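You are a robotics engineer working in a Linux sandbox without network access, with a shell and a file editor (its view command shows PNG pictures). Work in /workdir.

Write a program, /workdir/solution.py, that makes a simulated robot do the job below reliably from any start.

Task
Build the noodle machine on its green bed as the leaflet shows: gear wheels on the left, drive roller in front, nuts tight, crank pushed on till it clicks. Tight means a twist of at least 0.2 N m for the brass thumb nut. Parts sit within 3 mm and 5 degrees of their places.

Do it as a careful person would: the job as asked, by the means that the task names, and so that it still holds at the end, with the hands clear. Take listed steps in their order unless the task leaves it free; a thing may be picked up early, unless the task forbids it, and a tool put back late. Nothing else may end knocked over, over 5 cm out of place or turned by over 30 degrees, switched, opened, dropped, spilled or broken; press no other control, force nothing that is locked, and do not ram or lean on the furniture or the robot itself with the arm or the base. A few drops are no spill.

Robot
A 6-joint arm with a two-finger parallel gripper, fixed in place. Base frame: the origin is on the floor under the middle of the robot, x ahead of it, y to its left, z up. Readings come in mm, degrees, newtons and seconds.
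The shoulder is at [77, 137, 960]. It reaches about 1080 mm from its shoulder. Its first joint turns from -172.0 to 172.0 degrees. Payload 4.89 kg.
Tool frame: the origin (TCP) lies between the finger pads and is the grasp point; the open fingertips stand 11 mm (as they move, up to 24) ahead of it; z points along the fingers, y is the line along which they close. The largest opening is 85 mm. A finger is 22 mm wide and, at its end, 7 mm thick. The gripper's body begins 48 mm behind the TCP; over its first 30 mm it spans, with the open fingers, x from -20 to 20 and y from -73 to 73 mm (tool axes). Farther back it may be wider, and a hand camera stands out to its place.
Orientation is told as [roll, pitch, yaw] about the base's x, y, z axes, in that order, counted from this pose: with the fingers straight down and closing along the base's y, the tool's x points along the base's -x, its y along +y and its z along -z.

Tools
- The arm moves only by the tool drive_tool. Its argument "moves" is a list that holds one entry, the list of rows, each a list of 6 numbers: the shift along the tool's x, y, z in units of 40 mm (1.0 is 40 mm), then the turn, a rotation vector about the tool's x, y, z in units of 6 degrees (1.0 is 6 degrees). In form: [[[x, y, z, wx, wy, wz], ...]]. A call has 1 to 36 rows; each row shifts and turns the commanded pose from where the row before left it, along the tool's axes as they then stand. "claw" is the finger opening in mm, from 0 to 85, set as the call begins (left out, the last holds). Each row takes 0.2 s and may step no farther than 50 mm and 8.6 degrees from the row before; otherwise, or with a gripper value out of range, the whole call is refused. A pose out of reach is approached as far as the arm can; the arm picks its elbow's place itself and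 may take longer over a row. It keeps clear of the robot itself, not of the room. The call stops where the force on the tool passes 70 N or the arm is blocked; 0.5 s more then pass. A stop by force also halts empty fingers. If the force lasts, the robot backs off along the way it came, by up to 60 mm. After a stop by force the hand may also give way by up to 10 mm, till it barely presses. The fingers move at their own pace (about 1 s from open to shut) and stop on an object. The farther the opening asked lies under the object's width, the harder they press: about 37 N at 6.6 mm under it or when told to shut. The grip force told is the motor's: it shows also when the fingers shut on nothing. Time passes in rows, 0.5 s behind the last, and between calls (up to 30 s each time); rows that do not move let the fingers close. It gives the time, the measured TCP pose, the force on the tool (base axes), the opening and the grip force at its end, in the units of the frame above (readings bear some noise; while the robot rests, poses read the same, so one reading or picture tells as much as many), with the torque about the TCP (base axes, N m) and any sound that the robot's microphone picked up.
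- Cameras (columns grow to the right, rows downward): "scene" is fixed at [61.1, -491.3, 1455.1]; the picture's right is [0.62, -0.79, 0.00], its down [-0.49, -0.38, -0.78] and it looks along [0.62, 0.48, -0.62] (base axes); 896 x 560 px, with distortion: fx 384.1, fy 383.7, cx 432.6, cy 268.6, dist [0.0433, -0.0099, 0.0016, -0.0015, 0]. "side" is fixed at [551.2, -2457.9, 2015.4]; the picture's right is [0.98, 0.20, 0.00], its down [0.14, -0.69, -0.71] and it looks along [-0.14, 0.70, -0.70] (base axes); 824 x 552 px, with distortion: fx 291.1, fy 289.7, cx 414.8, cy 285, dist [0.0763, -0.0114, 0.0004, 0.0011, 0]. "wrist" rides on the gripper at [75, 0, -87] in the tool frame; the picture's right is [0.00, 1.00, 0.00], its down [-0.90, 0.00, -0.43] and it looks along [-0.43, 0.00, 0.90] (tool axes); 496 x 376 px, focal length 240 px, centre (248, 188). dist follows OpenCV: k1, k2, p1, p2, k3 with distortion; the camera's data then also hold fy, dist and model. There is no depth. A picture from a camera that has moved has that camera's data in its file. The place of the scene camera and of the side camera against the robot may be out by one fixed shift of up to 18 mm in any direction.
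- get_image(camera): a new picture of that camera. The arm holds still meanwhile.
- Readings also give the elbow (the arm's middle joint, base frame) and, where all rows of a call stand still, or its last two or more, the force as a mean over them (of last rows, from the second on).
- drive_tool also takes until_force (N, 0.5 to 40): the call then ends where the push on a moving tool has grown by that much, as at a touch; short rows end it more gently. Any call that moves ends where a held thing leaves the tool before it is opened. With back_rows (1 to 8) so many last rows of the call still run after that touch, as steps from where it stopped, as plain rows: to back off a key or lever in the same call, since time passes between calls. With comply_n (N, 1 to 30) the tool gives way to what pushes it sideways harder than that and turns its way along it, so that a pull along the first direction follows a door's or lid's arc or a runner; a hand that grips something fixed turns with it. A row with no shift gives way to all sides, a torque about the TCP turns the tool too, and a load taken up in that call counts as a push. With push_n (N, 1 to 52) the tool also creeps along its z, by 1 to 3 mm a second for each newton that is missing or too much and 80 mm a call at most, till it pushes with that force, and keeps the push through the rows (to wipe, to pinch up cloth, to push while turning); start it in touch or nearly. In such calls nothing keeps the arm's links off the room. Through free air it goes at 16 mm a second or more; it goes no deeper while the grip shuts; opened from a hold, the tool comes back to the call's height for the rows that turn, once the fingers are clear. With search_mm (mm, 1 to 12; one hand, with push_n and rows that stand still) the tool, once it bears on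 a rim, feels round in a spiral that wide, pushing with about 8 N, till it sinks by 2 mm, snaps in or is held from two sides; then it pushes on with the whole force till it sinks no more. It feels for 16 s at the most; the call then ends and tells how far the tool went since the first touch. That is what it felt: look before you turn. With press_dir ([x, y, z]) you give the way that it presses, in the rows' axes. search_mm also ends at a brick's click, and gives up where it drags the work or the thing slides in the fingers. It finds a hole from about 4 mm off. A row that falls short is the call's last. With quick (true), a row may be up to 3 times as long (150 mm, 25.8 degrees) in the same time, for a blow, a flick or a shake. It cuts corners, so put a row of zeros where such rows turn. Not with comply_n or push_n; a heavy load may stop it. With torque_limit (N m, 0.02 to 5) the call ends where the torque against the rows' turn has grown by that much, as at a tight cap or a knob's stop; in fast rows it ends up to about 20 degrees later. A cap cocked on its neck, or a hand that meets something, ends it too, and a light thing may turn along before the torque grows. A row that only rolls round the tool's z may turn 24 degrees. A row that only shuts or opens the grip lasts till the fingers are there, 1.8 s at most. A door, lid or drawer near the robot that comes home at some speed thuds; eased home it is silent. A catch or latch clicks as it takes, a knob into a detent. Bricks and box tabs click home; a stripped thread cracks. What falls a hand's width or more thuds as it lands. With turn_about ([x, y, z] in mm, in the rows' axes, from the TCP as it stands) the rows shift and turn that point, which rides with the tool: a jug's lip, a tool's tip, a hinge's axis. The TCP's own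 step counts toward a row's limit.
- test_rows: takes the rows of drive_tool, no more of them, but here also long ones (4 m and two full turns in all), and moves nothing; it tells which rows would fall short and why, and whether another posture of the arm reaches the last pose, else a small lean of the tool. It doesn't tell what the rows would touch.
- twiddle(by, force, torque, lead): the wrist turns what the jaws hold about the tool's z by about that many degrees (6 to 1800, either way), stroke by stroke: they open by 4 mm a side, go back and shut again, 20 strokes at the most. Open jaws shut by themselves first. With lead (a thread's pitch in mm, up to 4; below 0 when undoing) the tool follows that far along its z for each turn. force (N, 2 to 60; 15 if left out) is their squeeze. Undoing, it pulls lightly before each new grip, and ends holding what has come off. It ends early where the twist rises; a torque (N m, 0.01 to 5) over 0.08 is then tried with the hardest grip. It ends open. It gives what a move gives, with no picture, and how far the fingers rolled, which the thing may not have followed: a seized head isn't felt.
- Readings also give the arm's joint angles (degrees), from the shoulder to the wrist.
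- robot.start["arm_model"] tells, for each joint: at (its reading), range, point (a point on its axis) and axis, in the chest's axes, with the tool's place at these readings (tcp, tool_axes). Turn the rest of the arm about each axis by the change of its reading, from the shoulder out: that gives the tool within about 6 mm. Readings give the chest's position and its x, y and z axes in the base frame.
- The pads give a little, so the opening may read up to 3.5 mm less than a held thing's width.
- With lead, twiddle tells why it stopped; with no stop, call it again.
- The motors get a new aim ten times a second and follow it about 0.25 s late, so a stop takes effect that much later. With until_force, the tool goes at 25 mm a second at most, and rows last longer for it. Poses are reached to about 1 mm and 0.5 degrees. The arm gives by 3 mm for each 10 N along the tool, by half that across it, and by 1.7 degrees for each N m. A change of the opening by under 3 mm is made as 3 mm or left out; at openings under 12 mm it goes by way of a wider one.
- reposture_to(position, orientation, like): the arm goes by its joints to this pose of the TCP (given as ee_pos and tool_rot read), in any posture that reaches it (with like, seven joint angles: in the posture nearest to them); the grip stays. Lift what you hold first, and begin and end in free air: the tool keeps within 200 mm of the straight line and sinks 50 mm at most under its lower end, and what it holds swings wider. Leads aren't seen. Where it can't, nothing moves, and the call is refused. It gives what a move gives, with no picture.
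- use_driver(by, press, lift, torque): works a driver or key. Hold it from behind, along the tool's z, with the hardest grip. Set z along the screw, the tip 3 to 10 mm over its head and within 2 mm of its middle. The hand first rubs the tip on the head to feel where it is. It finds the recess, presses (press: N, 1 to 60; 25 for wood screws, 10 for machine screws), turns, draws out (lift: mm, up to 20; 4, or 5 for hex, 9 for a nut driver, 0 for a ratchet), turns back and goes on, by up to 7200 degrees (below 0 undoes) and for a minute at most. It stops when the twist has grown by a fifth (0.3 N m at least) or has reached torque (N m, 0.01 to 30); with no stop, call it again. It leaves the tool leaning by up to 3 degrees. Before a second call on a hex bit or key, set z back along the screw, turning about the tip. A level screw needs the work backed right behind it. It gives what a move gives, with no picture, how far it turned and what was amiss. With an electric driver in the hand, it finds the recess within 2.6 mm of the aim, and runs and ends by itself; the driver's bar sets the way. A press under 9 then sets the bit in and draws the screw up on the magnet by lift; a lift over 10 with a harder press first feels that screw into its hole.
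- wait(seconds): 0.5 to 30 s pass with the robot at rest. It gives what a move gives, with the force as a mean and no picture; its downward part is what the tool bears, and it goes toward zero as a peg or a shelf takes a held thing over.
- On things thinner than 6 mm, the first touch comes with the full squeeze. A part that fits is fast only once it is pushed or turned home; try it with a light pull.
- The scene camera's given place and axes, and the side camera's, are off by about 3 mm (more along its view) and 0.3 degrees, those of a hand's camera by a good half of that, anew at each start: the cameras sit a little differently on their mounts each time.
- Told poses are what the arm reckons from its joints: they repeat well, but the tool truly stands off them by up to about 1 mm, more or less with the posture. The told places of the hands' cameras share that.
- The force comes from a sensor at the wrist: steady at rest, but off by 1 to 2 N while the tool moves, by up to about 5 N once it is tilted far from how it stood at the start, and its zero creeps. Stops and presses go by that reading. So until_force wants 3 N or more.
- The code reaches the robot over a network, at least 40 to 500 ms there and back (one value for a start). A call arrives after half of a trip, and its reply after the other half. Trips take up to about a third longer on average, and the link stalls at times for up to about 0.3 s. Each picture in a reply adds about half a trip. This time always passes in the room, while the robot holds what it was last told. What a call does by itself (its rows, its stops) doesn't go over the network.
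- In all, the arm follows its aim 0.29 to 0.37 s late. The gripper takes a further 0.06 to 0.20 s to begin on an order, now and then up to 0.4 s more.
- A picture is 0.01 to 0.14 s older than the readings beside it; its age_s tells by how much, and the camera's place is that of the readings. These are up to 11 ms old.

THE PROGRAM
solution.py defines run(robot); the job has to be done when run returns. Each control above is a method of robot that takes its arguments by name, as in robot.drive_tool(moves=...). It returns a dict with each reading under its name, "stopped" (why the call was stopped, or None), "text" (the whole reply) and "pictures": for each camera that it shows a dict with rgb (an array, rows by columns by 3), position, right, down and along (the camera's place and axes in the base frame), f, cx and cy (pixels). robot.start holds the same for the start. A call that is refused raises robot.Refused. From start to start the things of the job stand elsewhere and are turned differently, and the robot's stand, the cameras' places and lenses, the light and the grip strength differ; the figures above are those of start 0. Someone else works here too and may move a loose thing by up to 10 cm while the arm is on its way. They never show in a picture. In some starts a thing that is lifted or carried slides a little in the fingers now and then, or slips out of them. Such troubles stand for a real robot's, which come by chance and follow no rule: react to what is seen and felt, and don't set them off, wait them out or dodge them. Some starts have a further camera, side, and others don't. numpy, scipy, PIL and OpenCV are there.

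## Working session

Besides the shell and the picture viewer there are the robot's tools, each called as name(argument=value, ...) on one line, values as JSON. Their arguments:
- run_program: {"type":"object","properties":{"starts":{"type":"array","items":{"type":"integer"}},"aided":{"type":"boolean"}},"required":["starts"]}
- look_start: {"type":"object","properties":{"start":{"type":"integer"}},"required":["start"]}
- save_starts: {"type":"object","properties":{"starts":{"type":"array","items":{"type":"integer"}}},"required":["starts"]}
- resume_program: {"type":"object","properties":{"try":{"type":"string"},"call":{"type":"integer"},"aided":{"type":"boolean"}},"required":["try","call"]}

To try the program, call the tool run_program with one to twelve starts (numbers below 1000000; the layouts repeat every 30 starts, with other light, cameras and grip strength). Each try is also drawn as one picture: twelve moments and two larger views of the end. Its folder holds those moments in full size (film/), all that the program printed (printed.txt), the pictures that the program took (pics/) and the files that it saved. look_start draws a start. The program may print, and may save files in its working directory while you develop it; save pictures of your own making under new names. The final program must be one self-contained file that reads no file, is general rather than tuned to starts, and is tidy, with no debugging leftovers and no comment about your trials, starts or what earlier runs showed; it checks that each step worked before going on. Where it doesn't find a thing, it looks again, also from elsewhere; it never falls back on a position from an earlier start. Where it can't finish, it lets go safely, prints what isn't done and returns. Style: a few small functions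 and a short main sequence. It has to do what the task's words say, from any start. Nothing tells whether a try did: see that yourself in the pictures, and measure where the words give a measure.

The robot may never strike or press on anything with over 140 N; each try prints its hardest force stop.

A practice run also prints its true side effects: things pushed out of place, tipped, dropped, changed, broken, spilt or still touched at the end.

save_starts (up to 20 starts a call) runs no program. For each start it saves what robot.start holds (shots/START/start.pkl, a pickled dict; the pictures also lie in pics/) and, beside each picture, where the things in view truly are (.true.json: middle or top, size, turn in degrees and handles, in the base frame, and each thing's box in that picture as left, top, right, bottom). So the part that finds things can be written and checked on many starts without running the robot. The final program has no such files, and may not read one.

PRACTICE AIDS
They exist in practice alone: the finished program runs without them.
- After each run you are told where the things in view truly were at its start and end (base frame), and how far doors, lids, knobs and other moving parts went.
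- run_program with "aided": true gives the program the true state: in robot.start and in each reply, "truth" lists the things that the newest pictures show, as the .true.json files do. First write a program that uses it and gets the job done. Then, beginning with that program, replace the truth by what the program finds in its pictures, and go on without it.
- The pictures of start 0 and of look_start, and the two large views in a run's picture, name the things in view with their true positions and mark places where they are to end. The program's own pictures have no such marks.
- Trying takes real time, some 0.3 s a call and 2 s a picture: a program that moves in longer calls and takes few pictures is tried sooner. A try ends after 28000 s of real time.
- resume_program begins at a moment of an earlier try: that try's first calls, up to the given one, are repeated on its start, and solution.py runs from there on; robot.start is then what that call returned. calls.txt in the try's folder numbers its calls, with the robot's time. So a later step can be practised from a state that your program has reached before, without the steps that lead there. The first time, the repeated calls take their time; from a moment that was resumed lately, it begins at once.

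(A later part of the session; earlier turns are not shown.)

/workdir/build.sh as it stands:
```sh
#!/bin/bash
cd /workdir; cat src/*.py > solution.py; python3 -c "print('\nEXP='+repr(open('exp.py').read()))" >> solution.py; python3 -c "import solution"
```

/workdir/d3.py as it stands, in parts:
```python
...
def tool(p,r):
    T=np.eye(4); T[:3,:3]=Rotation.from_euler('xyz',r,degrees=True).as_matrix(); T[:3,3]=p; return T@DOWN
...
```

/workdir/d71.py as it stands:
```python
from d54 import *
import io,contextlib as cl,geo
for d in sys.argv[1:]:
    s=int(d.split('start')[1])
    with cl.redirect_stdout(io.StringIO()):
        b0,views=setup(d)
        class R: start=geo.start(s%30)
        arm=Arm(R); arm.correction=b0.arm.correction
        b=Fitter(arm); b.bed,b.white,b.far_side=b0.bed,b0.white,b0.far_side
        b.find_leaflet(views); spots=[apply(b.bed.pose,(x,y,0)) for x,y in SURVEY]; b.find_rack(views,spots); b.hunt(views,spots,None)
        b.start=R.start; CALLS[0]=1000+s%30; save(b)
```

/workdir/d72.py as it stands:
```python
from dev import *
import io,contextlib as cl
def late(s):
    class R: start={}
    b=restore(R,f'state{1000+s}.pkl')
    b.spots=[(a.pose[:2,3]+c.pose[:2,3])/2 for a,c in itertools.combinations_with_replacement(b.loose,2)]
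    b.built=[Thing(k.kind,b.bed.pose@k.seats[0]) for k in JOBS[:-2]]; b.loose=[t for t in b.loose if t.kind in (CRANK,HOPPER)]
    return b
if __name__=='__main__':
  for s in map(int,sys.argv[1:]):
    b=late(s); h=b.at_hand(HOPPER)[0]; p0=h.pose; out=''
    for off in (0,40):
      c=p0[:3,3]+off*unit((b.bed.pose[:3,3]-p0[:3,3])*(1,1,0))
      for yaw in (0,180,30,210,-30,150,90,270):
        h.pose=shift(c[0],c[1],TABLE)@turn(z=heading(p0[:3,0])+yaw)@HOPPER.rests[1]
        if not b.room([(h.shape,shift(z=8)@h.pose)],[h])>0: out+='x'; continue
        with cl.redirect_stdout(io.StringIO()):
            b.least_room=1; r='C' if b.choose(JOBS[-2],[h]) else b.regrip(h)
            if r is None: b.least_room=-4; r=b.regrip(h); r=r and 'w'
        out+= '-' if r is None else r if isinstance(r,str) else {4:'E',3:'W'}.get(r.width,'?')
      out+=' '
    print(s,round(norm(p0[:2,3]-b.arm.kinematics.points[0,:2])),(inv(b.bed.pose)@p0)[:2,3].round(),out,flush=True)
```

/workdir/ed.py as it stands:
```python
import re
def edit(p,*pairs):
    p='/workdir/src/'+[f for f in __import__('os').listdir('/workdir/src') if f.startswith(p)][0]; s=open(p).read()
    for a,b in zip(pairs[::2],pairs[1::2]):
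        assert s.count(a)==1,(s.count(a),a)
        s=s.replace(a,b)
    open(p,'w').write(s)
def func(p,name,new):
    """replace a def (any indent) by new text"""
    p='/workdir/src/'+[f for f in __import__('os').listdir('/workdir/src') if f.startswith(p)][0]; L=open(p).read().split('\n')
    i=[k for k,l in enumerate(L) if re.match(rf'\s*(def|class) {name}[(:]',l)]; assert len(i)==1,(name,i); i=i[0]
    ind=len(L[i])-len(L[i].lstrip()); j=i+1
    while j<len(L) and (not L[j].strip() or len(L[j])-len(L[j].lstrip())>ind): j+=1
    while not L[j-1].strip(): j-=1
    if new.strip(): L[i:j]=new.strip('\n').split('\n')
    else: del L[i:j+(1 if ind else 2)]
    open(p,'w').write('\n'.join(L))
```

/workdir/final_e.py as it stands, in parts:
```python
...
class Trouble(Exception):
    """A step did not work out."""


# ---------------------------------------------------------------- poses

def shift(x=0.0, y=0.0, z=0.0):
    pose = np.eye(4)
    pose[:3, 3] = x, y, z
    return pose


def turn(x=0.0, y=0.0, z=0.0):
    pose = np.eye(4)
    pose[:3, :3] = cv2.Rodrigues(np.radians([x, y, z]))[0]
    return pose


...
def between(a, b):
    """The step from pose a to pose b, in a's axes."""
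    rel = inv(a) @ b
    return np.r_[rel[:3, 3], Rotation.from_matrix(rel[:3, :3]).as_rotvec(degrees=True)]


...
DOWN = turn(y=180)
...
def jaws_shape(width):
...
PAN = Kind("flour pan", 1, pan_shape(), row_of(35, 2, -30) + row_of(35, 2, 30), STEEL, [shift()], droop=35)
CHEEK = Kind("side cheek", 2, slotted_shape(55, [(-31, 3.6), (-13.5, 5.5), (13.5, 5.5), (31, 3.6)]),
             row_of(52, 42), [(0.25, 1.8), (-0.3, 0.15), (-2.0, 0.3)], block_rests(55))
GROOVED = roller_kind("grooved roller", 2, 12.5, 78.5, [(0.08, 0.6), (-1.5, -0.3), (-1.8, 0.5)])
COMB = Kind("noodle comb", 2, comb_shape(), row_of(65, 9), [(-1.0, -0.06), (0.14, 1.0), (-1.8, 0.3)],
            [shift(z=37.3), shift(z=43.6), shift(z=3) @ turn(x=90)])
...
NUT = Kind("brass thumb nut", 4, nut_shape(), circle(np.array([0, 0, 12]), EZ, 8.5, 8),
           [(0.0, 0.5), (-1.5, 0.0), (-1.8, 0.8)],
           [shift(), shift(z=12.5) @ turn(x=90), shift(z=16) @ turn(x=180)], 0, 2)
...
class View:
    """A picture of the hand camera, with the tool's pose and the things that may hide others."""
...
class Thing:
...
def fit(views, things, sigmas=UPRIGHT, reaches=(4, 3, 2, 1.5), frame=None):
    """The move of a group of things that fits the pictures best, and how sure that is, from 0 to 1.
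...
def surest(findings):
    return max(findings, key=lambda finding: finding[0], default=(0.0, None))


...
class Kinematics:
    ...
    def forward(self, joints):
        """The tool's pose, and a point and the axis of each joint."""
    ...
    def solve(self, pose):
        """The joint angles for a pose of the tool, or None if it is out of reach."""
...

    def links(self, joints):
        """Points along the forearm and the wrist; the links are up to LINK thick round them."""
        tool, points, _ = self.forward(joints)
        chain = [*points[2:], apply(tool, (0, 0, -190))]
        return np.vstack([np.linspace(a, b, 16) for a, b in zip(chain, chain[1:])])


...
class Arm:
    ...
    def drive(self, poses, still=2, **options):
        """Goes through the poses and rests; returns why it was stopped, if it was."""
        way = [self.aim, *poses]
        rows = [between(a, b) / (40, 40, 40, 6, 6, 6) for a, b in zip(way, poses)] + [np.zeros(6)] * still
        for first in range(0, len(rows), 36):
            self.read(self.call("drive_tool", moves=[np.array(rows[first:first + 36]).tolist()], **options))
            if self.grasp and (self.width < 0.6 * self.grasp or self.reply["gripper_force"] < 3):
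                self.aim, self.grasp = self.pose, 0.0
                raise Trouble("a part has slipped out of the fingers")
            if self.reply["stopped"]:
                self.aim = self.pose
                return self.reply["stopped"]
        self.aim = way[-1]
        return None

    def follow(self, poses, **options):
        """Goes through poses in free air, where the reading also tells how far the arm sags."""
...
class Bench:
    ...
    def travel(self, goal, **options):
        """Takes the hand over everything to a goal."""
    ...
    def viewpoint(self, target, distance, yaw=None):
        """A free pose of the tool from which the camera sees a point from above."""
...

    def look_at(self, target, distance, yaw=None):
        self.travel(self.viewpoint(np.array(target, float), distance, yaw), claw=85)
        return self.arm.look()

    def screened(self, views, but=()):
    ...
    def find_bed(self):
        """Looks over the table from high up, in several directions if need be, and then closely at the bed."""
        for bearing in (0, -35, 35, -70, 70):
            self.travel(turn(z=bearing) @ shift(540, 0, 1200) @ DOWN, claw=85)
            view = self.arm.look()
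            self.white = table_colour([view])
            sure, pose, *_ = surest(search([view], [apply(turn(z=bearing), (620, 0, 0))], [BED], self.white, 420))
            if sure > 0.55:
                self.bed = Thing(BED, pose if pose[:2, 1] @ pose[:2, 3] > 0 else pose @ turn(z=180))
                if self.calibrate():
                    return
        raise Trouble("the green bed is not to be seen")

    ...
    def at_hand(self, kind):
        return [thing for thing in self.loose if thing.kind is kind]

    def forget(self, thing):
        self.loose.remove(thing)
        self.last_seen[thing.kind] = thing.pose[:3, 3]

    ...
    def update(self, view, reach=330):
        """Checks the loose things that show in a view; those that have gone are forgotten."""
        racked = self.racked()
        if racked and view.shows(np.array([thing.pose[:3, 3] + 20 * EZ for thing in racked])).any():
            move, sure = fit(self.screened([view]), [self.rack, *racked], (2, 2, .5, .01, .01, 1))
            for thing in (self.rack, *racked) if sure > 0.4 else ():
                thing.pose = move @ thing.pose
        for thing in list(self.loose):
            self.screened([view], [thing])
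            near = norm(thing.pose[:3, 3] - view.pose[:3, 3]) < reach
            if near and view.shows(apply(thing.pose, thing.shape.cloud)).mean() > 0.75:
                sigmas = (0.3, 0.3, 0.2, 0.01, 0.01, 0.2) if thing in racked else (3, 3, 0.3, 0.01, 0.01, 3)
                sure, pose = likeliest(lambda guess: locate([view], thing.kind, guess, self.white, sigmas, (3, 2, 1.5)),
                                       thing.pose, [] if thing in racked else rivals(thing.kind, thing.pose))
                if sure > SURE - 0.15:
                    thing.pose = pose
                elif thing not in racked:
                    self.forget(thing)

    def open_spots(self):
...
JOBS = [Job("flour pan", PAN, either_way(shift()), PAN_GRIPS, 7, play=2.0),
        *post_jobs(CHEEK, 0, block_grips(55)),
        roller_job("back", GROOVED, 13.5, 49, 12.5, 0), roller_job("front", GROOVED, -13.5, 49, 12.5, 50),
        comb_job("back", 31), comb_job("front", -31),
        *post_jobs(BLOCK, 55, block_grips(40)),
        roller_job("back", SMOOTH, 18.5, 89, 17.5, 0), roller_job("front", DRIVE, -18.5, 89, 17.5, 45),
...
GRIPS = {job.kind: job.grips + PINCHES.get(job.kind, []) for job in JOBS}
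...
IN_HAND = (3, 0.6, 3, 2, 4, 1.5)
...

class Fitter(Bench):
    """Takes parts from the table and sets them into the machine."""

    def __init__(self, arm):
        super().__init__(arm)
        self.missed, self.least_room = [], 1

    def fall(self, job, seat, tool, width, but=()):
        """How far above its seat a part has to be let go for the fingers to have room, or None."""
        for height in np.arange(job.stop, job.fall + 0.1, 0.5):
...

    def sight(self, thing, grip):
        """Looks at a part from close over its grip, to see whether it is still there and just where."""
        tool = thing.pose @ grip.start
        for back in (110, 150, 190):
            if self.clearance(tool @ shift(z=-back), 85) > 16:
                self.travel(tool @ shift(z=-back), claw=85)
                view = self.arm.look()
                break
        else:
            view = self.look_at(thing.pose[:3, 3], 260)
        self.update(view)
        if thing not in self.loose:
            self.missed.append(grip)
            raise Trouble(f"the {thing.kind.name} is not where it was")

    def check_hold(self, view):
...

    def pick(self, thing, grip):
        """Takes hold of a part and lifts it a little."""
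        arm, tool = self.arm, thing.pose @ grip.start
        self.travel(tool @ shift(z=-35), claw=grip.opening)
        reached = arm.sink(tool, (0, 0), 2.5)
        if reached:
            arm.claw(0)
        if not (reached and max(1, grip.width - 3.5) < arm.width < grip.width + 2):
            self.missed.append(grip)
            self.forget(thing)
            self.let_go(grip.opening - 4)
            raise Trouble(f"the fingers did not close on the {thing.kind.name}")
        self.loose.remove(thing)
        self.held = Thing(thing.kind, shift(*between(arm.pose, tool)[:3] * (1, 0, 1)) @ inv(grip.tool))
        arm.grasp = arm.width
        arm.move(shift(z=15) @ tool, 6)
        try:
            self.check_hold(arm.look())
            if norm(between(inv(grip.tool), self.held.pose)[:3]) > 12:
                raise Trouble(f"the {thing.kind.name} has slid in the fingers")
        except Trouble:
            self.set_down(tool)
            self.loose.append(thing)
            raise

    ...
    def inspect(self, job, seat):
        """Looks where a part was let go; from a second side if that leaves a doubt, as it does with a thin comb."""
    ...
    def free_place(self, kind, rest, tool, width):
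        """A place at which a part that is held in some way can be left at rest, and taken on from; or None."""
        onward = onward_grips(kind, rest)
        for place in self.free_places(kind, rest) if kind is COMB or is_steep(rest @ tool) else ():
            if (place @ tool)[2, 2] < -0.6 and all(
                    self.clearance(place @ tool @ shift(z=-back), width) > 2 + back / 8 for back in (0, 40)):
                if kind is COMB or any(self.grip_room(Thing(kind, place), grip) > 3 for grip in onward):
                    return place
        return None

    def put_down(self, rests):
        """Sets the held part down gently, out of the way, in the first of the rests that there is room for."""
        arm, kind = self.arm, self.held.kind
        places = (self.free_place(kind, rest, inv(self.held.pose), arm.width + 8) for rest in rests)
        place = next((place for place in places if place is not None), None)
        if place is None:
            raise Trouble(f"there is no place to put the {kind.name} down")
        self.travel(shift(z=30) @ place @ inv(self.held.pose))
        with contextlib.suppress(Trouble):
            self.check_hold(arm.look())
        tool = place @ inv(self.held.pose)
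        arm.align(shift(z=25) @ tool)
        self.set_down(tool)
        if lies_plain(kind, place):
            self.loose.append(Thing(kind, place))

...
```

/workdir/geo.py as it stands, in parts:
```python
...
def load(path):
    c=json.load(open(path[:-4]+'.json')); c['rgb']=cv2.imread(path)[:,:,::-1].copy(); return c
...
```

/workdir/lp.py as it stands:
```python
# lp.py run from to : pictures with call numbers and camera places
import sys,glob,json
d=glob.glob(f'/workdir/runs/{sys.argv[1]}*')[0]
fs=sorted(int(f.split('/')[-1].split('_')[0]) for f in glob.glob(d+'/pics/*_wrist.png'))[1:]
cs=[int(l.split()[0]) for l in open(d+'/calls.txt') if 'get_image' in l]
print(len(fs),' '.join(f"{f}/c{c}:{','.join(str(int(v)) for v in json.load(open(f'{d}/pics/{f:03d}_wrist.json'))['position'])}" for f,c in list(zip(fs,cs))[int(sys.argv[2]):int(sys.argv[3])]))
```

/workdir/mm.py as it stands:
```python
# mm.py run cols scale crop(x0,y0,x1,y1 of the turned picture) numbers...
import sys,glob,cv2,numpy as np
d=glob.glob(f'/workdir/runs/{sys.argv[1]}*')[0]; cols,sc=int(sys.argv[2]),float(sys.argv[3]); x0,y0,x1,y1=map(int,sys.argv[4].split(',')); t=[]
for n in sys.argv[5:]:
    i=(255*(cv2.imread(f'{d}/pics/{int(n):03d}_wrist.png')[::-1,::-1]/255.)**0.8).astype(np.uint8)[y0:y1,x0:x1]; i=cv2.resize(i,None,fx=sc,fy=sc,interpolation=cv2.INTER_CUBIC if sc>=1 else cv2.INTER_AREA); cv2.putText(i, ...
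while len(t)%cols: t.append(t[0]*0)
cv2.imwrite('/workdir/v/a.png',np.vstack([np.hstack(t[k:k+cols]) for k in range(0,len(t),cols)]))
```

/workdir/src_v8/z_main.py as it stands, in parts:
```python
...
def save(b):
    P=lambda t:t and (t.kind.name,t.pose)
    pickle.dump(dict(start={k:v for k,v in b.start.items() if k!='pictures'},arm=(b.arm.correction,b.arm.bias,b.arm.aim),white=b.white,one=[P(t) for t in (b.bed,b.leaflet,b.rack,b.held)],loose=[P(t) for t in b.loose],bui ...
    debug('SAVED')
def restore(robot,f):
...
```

View /workdir/v/ends.png

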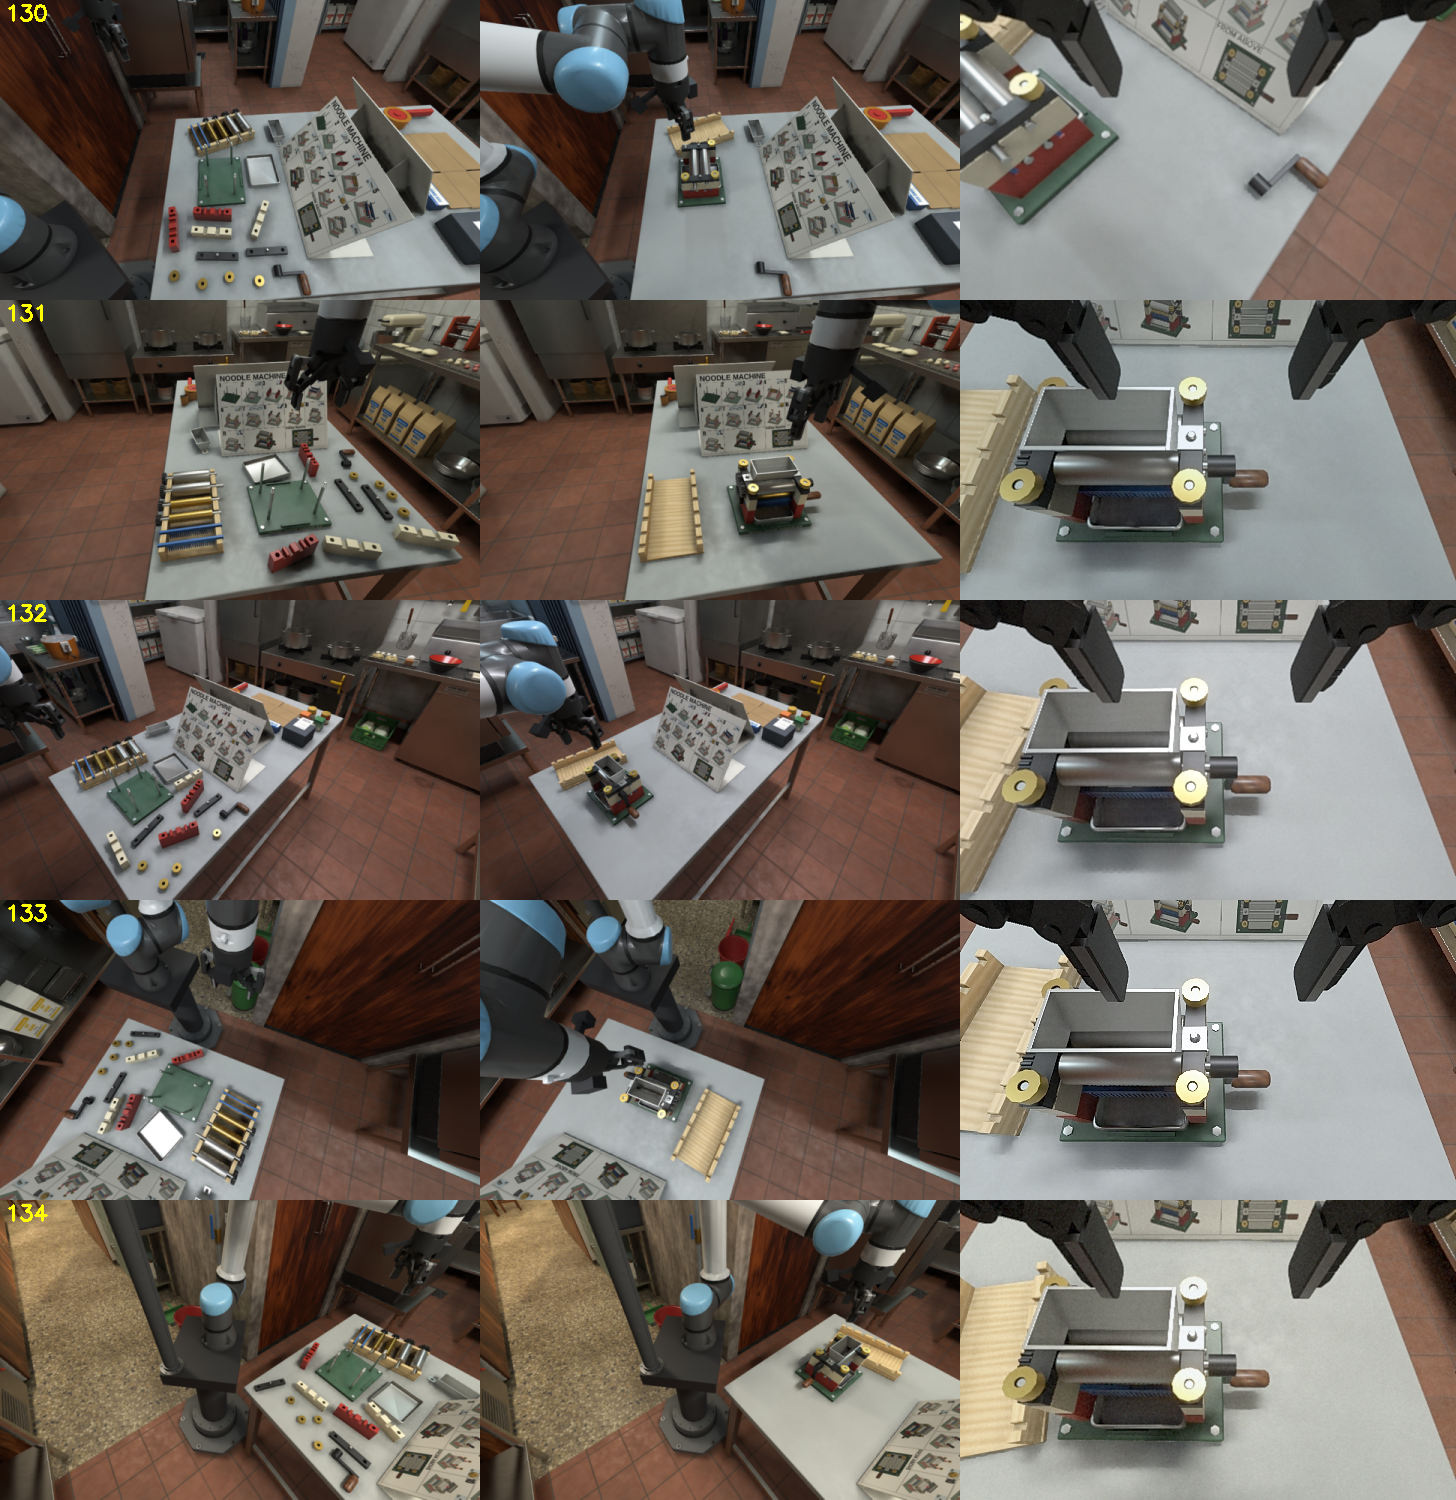

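```bash
cd /workdir && sed -n 396,415p runs/046_start130/calls.txt | xargs; python3 mm.py 046_start130 4 0.9 0,0,496,376 365 370 377 452 457 460 468 470; cp v/a.png v/b.png; python3 mm.py 046_start131 4 1.2 60,90,430,330 141 148 151 160 165 168 175 178 195 203 228 248
```

```text
396 1660.0 s drive_tool 397 1667.5 s drive_tool 398 1667.9 s get_image 399 1671.2 s drive_tool 400 1674.1 s drive_tool 401 1675.8 s drive_tool 402 1677.8 s drive_tool 403 1678.1 s get_image 404 1687.0 s drive_tool 405 1689.0 s drive_tool 406 1689.3 s get_image 407 1690.9 s drive_tool 408 1692.0 s drive_tool 409 1693.2 s drive_tool 410 1694.3 s drive_tool 411 1695.7 s drive_tool 412 1696.8 s drive_tool 413 1701.8 s drive_tool 414 1702.2 s get_image 415 1706.6 s drive_tool
```

View /workdir/v/b.png

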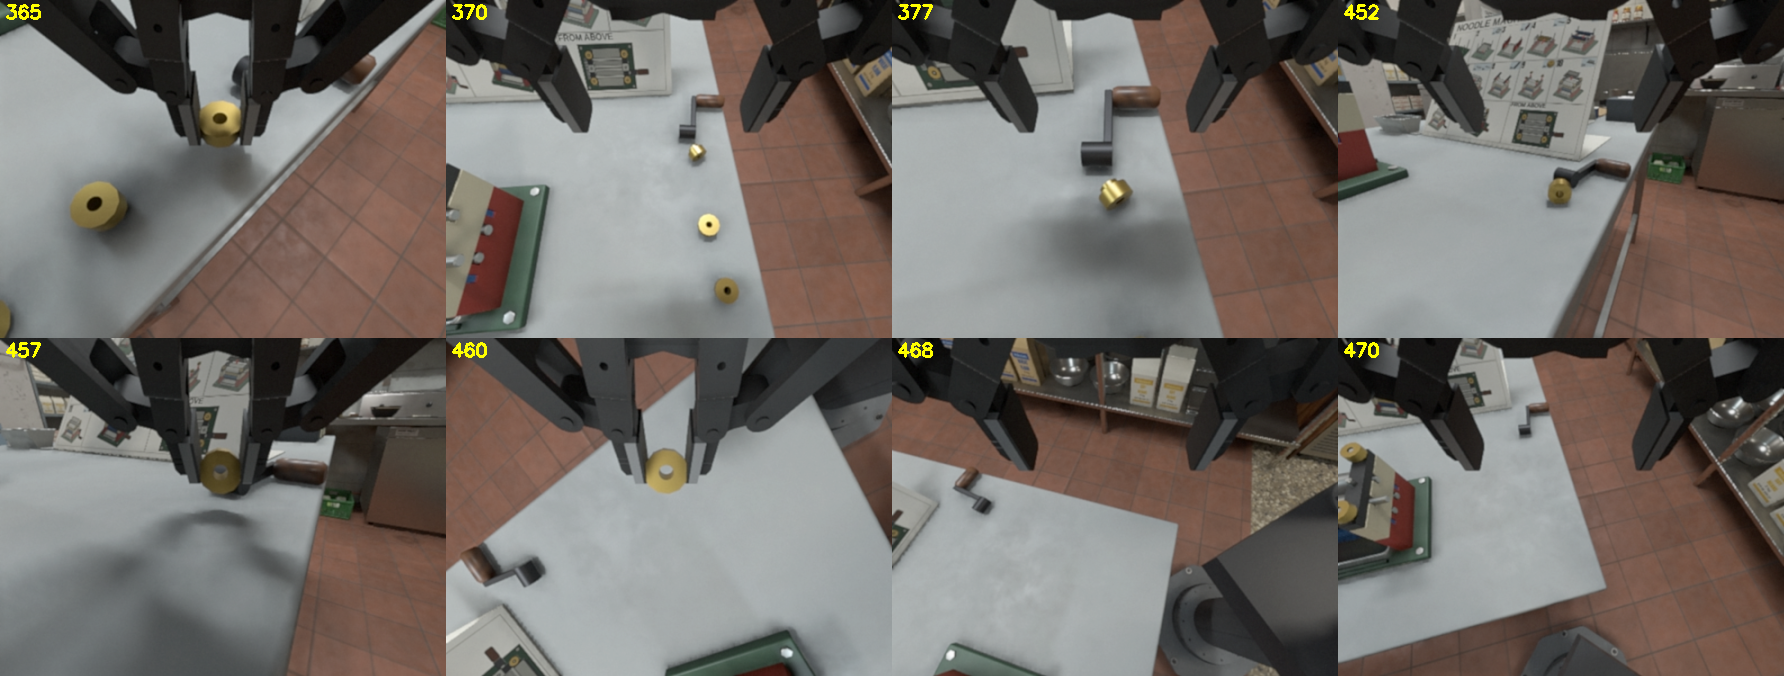

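View /workdir/v/a.png

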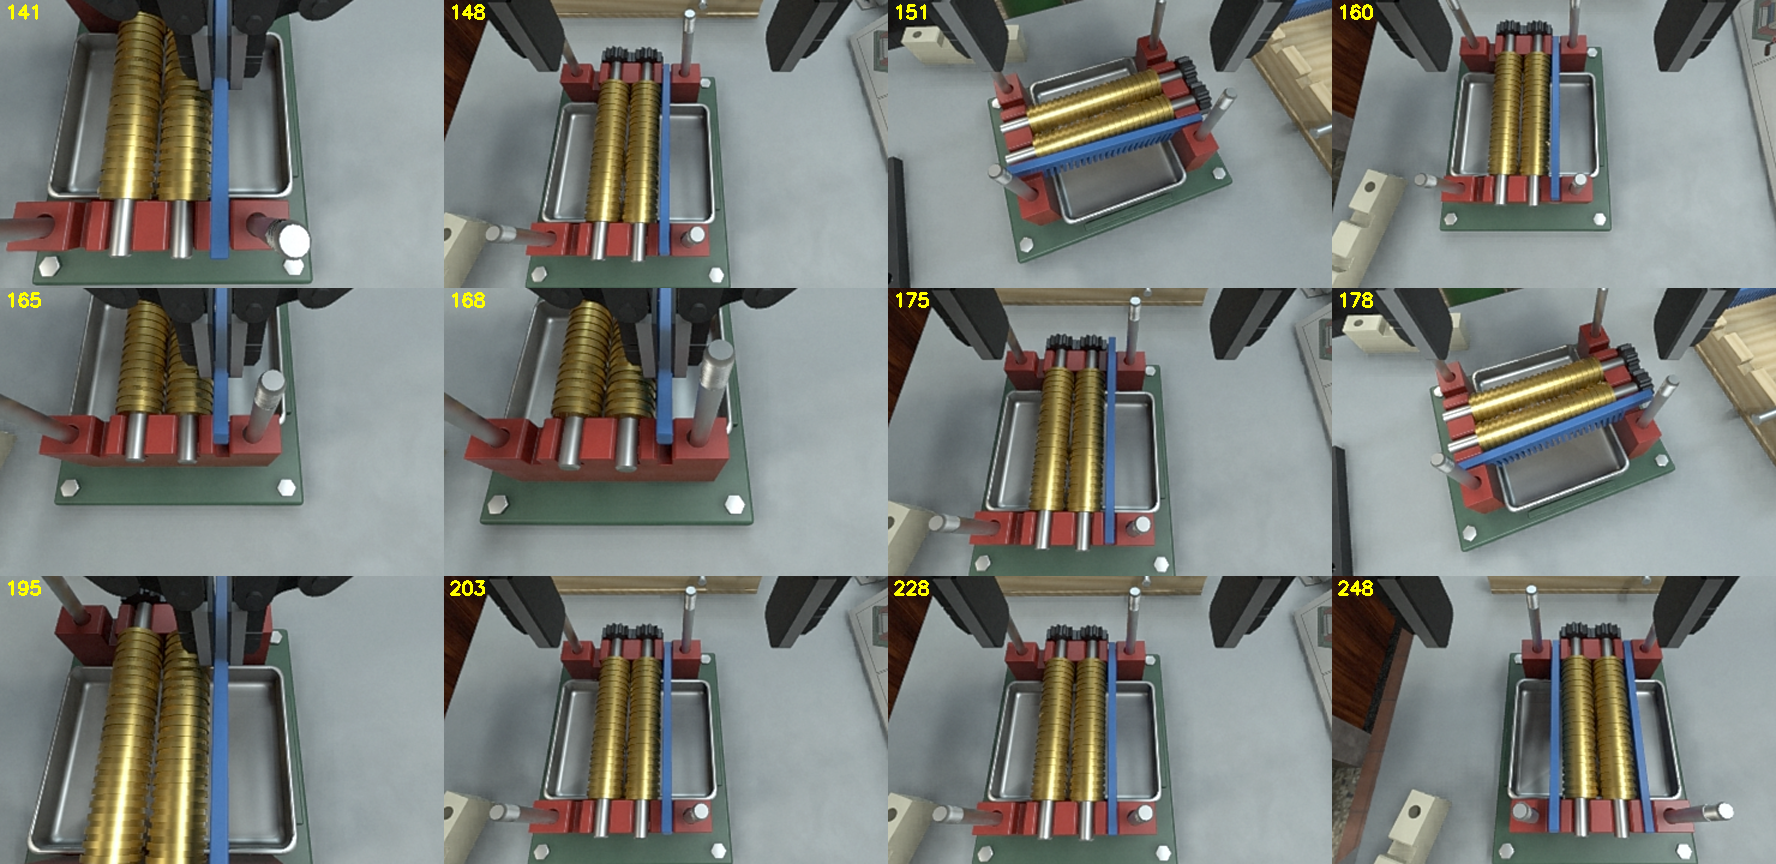

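```bash
cd /workdir && (python3 d71.py runs/046_start130 & python3 d71.py runs/046_start131; wait) && cat > d73.py <<'E'
from dev import *
from d72 import late
b=late(10); b.built=b.built[:-1]; K=b.arm.kinematics; d='runs/046_start130'
print(K.limits)
for n in (452,457,460,468):
    v=View(load(d+f'/pics/{n}_wrist.png'),b.arm.correction); print(n,v.tool[:3,3],v.tool[:3,2],v.tool[:3,0],K.solve(v.tool))
    if n==457:
        t=v.tool
    if n==460:
        j=K.solve(v.tool)
        if j is not None: print(K.forward(j)[1])
        v.things=[(jaws_shape(25),v.tool)]
        r=[]
        for g in GRIPS[NUT]:
            if abs(g.tool[1,2])<0.01 and g.tool[1,1]>0.9 and (v.tool@inv(g.tool))[2,2]>0.8:
                m,s=fit([v],[Thing(NUT,v.tool@inv(g.tool))],IN_HAND,(8,5,3,2,1.5),v.tool); p=m@v.tool@inv(g.tool); r.append((s,p)); print('  ',round(s,2),p[:3,3],p[:3,2])
        held=inv(v.tool)@surest(r)[1]
        for rest in NUT.ways:
            p=b.free_place(NUT,rest,inv(held),33)
            if p is not None:
                tt=shift(z=30)@p@inv(held); print('plan',p[:3,3],tt[:3,3],tt[:3,2],K.solve(tt)); break
class R: start={}
b=restore(R,'state1011.pkl'); d='runs/046_start131'
for k,ns in ((5,(148,151)),(5,(175,178)),(5,(203,205)),(5,(228,230)),(6,(248,250)),(6,(260,262))):
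    b.built=[Thing(j.kind,b.bed.pose@j.seats[0]) for j in JOBS[:k]]; b.loose=[t for t in b.loose if t.kind not in (PAN,CHEEK,GROOVED,COMB)]
    it=iter(ns)
    def look(*a):
        v=View(load(d+f'/pics/{next(it)}_wrist.png'),b.arm.correction); v.things=[(jaws_shape(85),v.tool)]; return v
    b.look_at=look; print(ns); b.inspect(JOBS[k],JOBS[k].seats[0])
E
python3 d73.py | grep -v machine
```

```text
[[-165.  165.]
 [ -90.  107.]
 [  14.  159.]
 [ -61.  268.]
 [  25.  155.]
 [-170.  170.]]
452 [ 330.84 -445.79  848.69] [ 0.65 -0.22 -0.73] [-0.69  0.23 -0.68] [-92.89  18.89 138.31 171.58  48.99 -68.77]
457 [ 403.66 -470.91  782.45] [ 0.65 -0.22 -0.73] [-0.69  0.23 -0.68] [-82.96  36.4  129.88 188.4   51.94 -56.67]
460 [ 263.06 -333.78  835.49] [ 0.67 -0.01 -0.74] [0.71 0.27 0.65] [-106.83    3.23  148.69  137.92   49.58   52.77]
[[  60.1     0.1   960.  ]
 [ 192.24  -39.87  960.  ]
 [  59.87  -24.84 1384.35]
 [   6.5  -201.47 1038.48]
 [ 128.01 -238.21 1038.48]
 [ 167.4  -332.2   940.42]]
   0.33 [ 274.55 -336.16  810.56] [0.5  0.26 0.83]
   0.51 [ 277.07 -336.56  807.56] [0.27 0.24 0.93]
   0.65 [ 279.08 -335.63  809.91] [0.01 0.19 0.98]
   0.61 [ 282.97 -334.77  809.36] [-0.24  0.14  0.96]
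   0.47 [ 285.11 -334.54  809.06] [-0.49  0.07  0.87]
plan [ 266.21 -319.59  740.  ] [ 282.74 -319.61  795.31] [-0.69 -0.   -0.72] [-54.72  25.25 121.02 117.26 124.45 -45.58]
468 [ 283.74 -294.86 1016.01] [ 0.01 -0.   -1.  ] [0.48 0.88 0.  ] [-74.28 -18.29 123.93 105.76  89.67  44.62]
(148, 151)
[1011] inspect back noodle comb 0.97 0.86 [-0.14 -1.03  2.37 -0.61 -1.8   0.09]
[1011] inspect back noodle comb 0.85 3.43 [ 1.3  -0.62 10.2  -0.59 -6.62 -0.15]
(175, 178)
[1011] inspect back noodle comb 0.92 4.01 [-2.3  -0.52 11.79 -0.15  5.32 -0.23]
[1011] inspect back noodle comb 0.87 3.48 [-2.67 -0.24 10.1  -0.24  7.31 -0.15]
(203, 205)
[1011] inspect back noodle comb 0.94 0.46 [ 1.05 -0.84  0.31 -0.22 -0.48 -0.06]
[1011] inspect back noodle comb 0.85 3.46 [ 2.37 -0.7  10.09 -0.45 -6.98 -0.42]
(228, 230)
[1011] inspect back noodle comb 1.01 0.15 [-0.08 -0.33 -0.29 -0.45 -0.03  0.26]
[1011] inspect back noodle comb 0.94 0.21 [-0.01  0.07  0.25 -0.64 -0.5   0.2 ]
(248, 250)
[1011] inspect front noodle comb 1.01 0.88 [ 0.13 -0.35  2.6  -0.36 -1.82 -0.08]
[1011] inspect front noodle comb 0.83 2.75 [ 0.83 -0.45  8.19 -0.49 -5.5  -0.24]
(260, 262)
[1011] inspect front noodle comb 1.03 0.29 [-0.13 -0.86  0.07 -0.82 -0.3  -0.47]
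[1011] inspect front noodle comb 0.89 3.5 [ 1.75 -0.37 10.33 -1.21 -6.97 -0.4 ]
```

```bash
cd /workdir && python3 lp.py 046_start131 75 92; python3 mm.py 046_start131 3 2.6 140,110,370,310 151 205 230 250 262 178
```

```text
145 269/c232:480,171,1065 271/c234:439,186,1044 276/c239:435,172,950 278/c241:434,159,936 286/c248:434,195,1017 288/c250:503,244,1016 290/c252:290,93,979 295/c257:289,92,883 297/c259:391,333,1017 307/c268:391,335,1027 309/c270:362,90,951 314/c275:352,64,860 317/c277:363,204,993 328/c288:390,202,1027 330/c290:586,463,993 336/c295:586,463,898 338/c297:483,192,969
```

View /workdir/v/a.png

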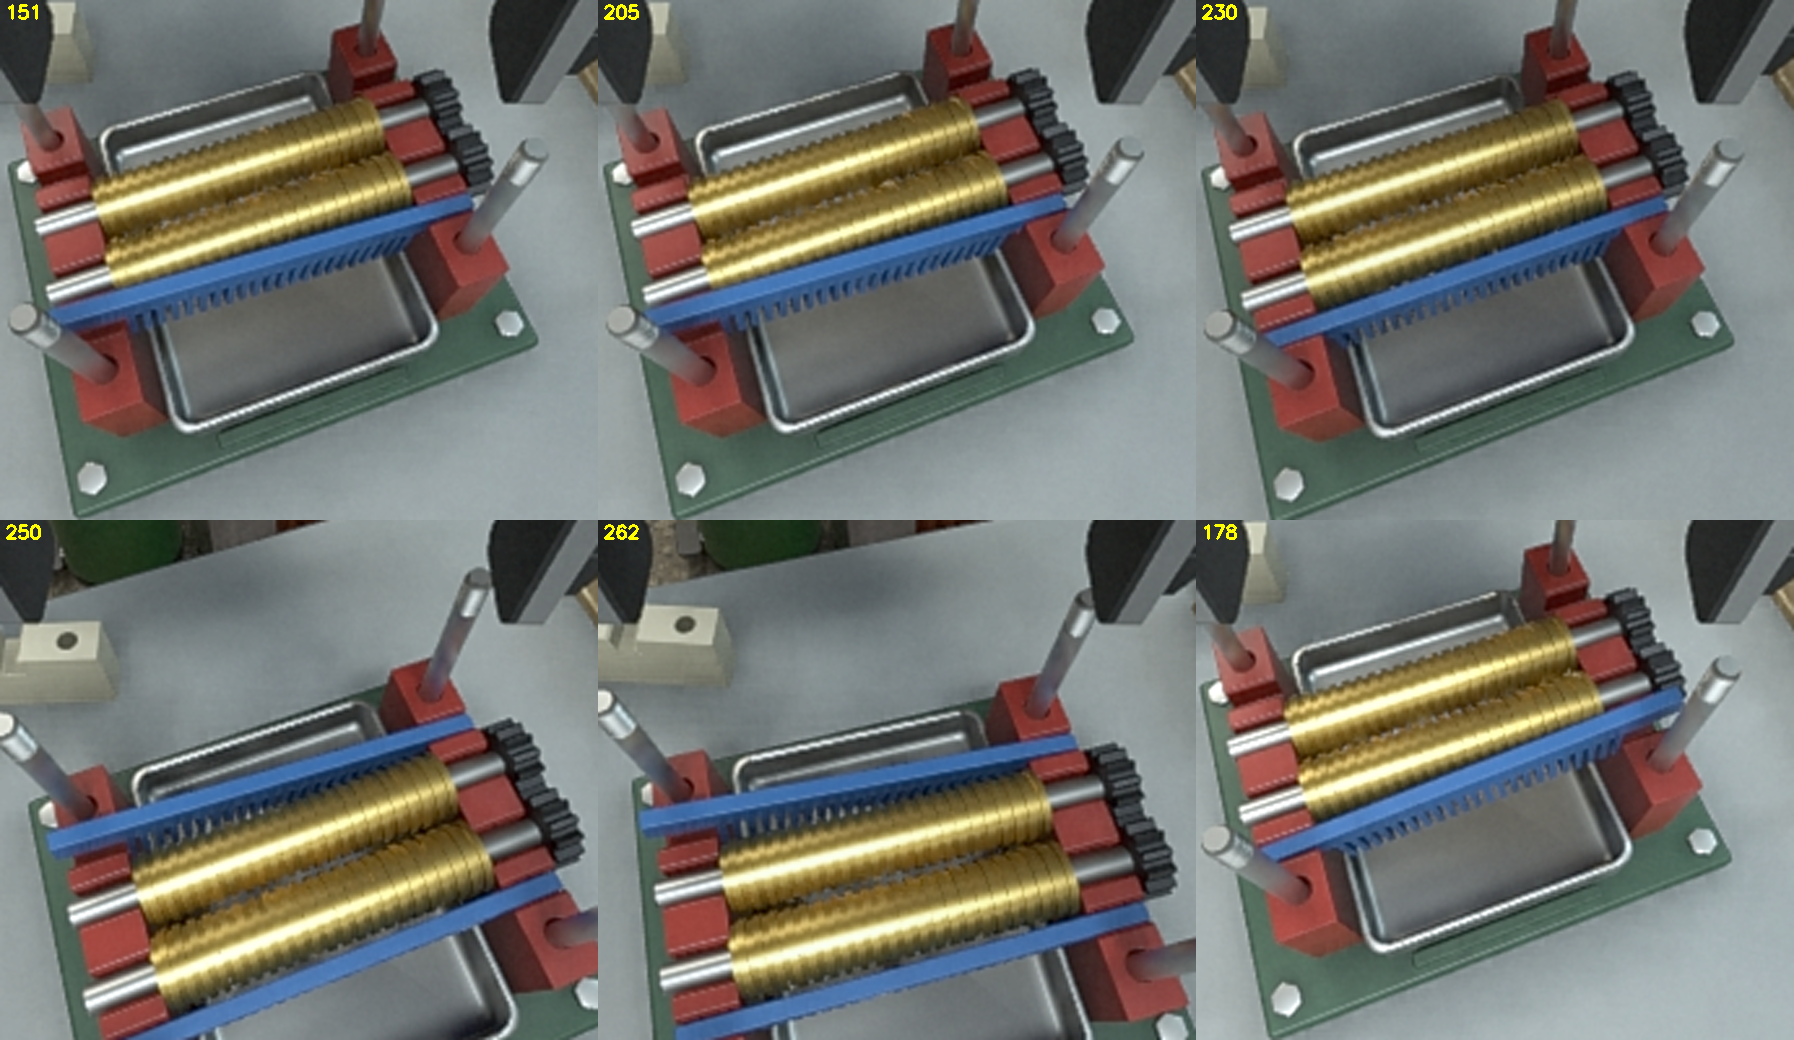

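```bash
cd /workdir && python3 - <<'E'
from dev import *
class R: start={}
b=restore(R,'state1010.pkl'); d='runs/046_start130'
fs=sorted(glob.glob(d+'/pics/*_wrist.png'))
b.arm.aim=View(load(fs[12]),b.arm.correction).tool; print(fs[12]); CALLS[0]=24; save(b)
E
python3 lp.py 046_start130 10 13
cat > exp.py <<'E'
b=restore(robot,'/workdir/state24.pkl'); arm=b.arm; K=arm.kinematics
j0=np.array([-83,30,130,182,52,-57.]); j1=np.array([-106.83,3.23,148.69,137.92,49.58,52.77])
def at(s):
    p=K.forward(j0+s*(j1-j0))[0]; p[2,3]=845; return p
b.travel(at(0.7),claw=25); print('at .7',between(at(0.7),arm.pose).round(1))
poses=[at(s) for s in np.arange(0.73,1.3,0.03)]
rows=[between(a,c)/(40,40,40,6,6,6) for a,c in zip([arm.aim,*poses],poses)]
r=robot.test_rows(moves=[np.array(rows).tolist()]); print({k:v for k,v in r.items() if k!='pictures'})
print(arm.drive(poses)); print(arm.reply['text'], list(arm.reply))
E
./build.sh
```

```text
runs/046_start130/pics/030_wrist.png
[24] SAVED
269 27/c22:553,-228,1105 30/c24:400,-342,1106 33/c26:683,-161,971
```

resume_program(try="046_start130", call=24)

```text
start 130: the program ran to its end; ended at 62 s after 3 calls; force stops 0; side effects: none; picture: runs/047_start130/film.png
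truly, at the start (base frame, mm): flour pan middle [690.0, -265.0, 751.0], turned -44.0 degrees; side cheek middle [325.0, -191.0, 768.0], turned -128.0 degrees; bearing block middle [392.0, -286.0, 760.0], turned -53.0 degrees; top bar middle [358.0, -341.0, 752.0], turned -51.0 degrees; side cheek middle [434.0, -251.0, 768.0], turned -53.0 degrees; bearing block middle [521.0, -375.0, 760.0], turned 17.0 degrees; top bar middle [461.0, -442.0, 752.0], turned -46.0 degrees; noodle comb middle [630.0, 32.0, 773.0], turned -116.0 degrees; noodle comb middle [658.0, 18.0, 773.0], turned -116.0 degrees; grooved roller middle [696.0, 5.0, 780.0], turned -26.0 degrees; grooved roller middle [736.0, -14.0, 780.0], turned -26.0 degrees; long drive roller middle [777.0, -44.0, 780.0], turned -26.0 degrees; short smooth roller middle [829.0, -59.0, 780.0], turned -26.0 degrees; dough hopper middle [896.0, -191.0, 760.0], turned -133.0 degrees; brass thumb nut middle [247.0, -285.0, 748.0], turned -136.0 degrees; brass thumb nut middle [283.0, -357.0, 748.0], turned -55.0 degrees
truly, at the end (base frame, mm): flour pan middle [690.0, -265.0, 751.0], turned -44.0 degrees; side cheek middle [325.0, -191.0, 768.0], turned -128.0 degrees; bearing block middle [392.0, -286.0, 760.0], turned -53.0 degrees; top bar middle [358.0, -341.0, 752.0], turned -51.0 degrees; side cheek middle [434.0, -251.0, 768.0], turned -53.0 degrees; bearing block middle [521.0, -375.0, 760.0], turned 17.0 degrees; top bar middle [461.0, -442.0, 752.0], turned -46.0 degrees; noodle comb middle [630.0, 32.0, 773.0], turned -116.0 degrees; noodle comb middle [658.0, 18.0, 773.0], turned -116.0 degrees; grooved roller middle [696.0, 5.0, 780.0], turned -26.0 degrees; grooved roller middle [736.0, -14.0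, 780.0], turned -26.0 degrees; long drive roller middle [777.0, -44.0, 780.0], turned -26.0 degrees; short smooth roller middle [829.0, -59.0, 780.0], turned -26.0 degrees; dough hopper middle [896.0, -191.0, 760.0], turned -133.0 degrees; brass thumb nut middle [247.0, -285.0, 748.0], turned -136.0 degrees; brass thumb nut middle [283.0, -357.0, 748.0], turned -55.0 degrees
at .7 [ 0.5 -1.1 -0.  -0.4 -0.1  0.3]
{'stopped': None, 'text': "would fall short: row 14, 15, 16, 17, 18, 19, 20 (row 14: the arm would meet the robot's body; short by 5.0 mm and 5.0 degrees; no clear posture reaches the last pose from here; it does with the tool turned by [-3.0, 14.0, -3.0] degrees about the base axes)", 'would fall short': "row 14, 15, 16, 17, 18, 19, 20 (row 14: the arm would meet the robot's body; short by 5.0 mm and 5.0 degrees; no clear posture reaches the last pose from here; it does with the tool turned by [-3.0, 14.0, -3.0] degrees about the base axes)"}
None
t: 62.2
ee_pos: [259.3, -319.2, 845.0]
tool_rot: [2.9, 43.2, -175.7]
wrist_force: [0.1, 0.2, -1.7]
torque: [-0.03, -0.13, -0.01]
width: 25.1
gripper_force: 0.0
joint angles: [-108.7, -1.0, 0.0, 149.7, 131.9, 49.6, 61.9]
elbow: [69.0, 4.9, 1385.1]
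out of reach, approached as far as the arm can: row 14 (row 14: the arm would meet the robot's body; short by 5.0 mm and 5.0 degrees)
joints allow a turn about the tool's z of: [0.0, -230.0]
chest position: [0.0, 0.0, 960.0]
chest axes: [[1.0, 0.0, 0.0], [0.0, 1.0, 0.0], [0.0, 0.0, 1.0]] ['stopped', 'text', 't', 'ee_pos', 'tool_rot', 'wrist_force', 'torque', 'width', 'gripper_force', 'joint angles', 'elbow', 'out of reach, approached as far as the arm can', "joints allow a turn about the tool's z of", 'chest position', 'chest axes', 'pictures']
real 7
```

```bash
cd /workdir && cp final_e.py solution.py
```

```text
(no output)
```

```bash
cd /workdir && python3 - <<'E'
from ed import *
edit('a_', '''    """A step did not work out."""
''','''    """A step did not work out."""


class OutOfReach(Trouble):
    """The arm has ended a move short of its goal."""
''')
edit('e_', '''                return self.reply["stopped"]
''','''                return self.reply["stopped"]
            if "out of reach" in self.reply["text"] and norm(between(way[:first + 37][-1], self.pose)) > 6:
                self.aim = self.pose
                raise OutOfReach("the arm does not get to a place")
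''')
edit('f_', '''    def look_at(self, target, distance, yaw=None):
        self.travel(self.viewpoint(np.array(target, float), distance, yaw), claw=85)
        return self.arm.look()
''','''    def look_from(self, tool):
        """Takes a picture from a pose of the tool, or from as near to it as the arm gets."""
        with contextlib.suppress(OutOfReach):
            self.travel(tool, claw=85)
        return self.arm.look()

    def look_at(self, target, distance, yaw=None):
        return self.look_from(self.viewpoint(np.array(target, float), distance, yaw))
''','''            self.travel(turn(z=bearing) @ shift(540, 0, 1200) @ DOWN, claw=85)
            view = self.arm.look()
''','''            view = self.look_from(turn(z=bearing) @ shift(540, 0, 1200) @ DOWN)
''')
edit('h_', '''                self.travel(tool @ shift(z=-back), claw=85)
                view = self.arm.look()
''','''                view = self.look_from(tool @ shift(z=-back))
''','''        if thing not in self.loose:
            self.missed.append(grip)
''','''        if thing not in self.loose:
''','''            self.missed.append(grip)
            self.forget(thing)
''','''            self.forget(thing)
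''','''    def sight(self, thing, grip):
''','''    @noting_misses
    def sight(self, thing, grip):
''','''    def pick(self, thing, grip):
''','''    @noting_misses
    def pick(self, thing, grip):
''','''class Fitter(Bench):
''','''def noting_misses(step):
    """Makes a step note a grip with which it fails, so that other grips come first from then on."""
    @functools.wraps(step)
    def noting(fitter, thing, grip):
        try:
            step(fitter, thing, grip)
        except Trouble:
            fitter.missed.append(grip)
            raise
    return noting


class Fitter(Bench):
''','''            if (place @ tool)[2, 2] < -0.6 and all(
''','''            if (place @ tool)[2, 2] < -0.6 and self.arm.kinematics.is_easy(place @ tool) and all(
''','''        self.travel(shift(z=30) @ place @ inv(self.held.pose))
''','''        self.shunned.append(Thing(kind, place))
        self.travel(shift(z=30) @ place @ inv(self.held.pose))
''')
edit('e_','''    def links(self, joints):
''','''    def is_easy(self, pose):
        """Whether the arm reaches a pose without folding its wrist back near the robot's body."""
        joints = self.solve(pose)
        return joints is not None and joints[2] < 135

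    def links(self, joints):
''')
E
python3 d72.py 0 4 10 > o1.txt 2>&1 & python3 d72.py 11 29 > o2.txt 2>&1; wait; cat o1.txt o2.txt
cat > d74.py <<'E'
from dev import *
import io,contextlib as cl
for s in map(int,sys.argv[1:]):
    class R: start={}
    b=restore(R,f'state{1000+s}.pkl'); b.spots=[(a.pose[:2,3]+c.pose[:2,3])/2 for a,c in itertools.combinations_with_replacement(b.loose,2)]
    out=[]
    for job in JOBS:
        t=b.at_hand(job.kind)[0]; b.loose.remove(t); g=job.grips[0]; r=''
        for easy in (lambda p:True, None):
            if easy: b.arm.kinematics.is_easy=easy
            else: del b.arm.kinematics.is_easy
            r+='y' if any(b.free_place(job.kind,rest,g.tool,g.width+8) is not None for rest in job.kind.ways[:2]) else 'N'
        out.append(r); b.built.append(Thing(job.kind,b.bed.pose@job.seats[0]))
    print(s,*out,flush=True)
E
python3 d74.py 0 1 2 3 4 10 > o1.txt 2>&1 & python3 d74.py 11 25 26 27 28 29 > o2.txt 2>&1; wait; cat o1.txt o2.txt
```

```text
0 1018 [-259.  310.] ECECECCE ECECECCE 
4 782 [-243.  226.] CCCCCCEC CCCCCCCC 
10 858 [-228.  254.] ECECECCC ECxxECxC 
11 910 [-239.  350.] ECECEExx xCxxxCxx 
29 868 [-229.  215.] CCCCECCE CCCCxCCE 
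0 yy yy yy yy yy yy yy yy yy yy yy yy yy yy yy yy yy yy yy
1 yy yy yy yy yy yy yy yy yy yy yy yy yy yy yy yy yy yy yy
2 yy yy yy yy yy yy yy yy yy yy yy yy yy yy yy yy yy yy yy
3 yy yy yy yy yy yy yy yy yy yy yy yy yy yy yy yy yy yy yy
4 yy yy yy yy yy yy yy yy yy yy yy yy yy yy yy yy yy yy yy
10 NN yy yy yy yy yy yy yy yy yy yy yy yy yy yy yy yy yy yy
11 yy yy yy yy yy yy yy yy yy yy yy yy yy yy yy yy yy yy yy
25 yy yy yy yy yy yy yy yy yy yy yy yy yy yy yy yy yy yy yy
26 yy yy yy yy yy yy yy yy yy yy yy yy yy yy yy yy yy yy yy
27 yy yy yy yy yy yy yy yy yy yy yy yy yy yy yy yy yy yy yy
28 yy yy yy yy yy yy yy yy yy NN yy yy yy yy yy yy yy yy yy
29 NN yy yy yy yy yy yy yy yy yy yy yy yy yy yy yy yy yy yy
```

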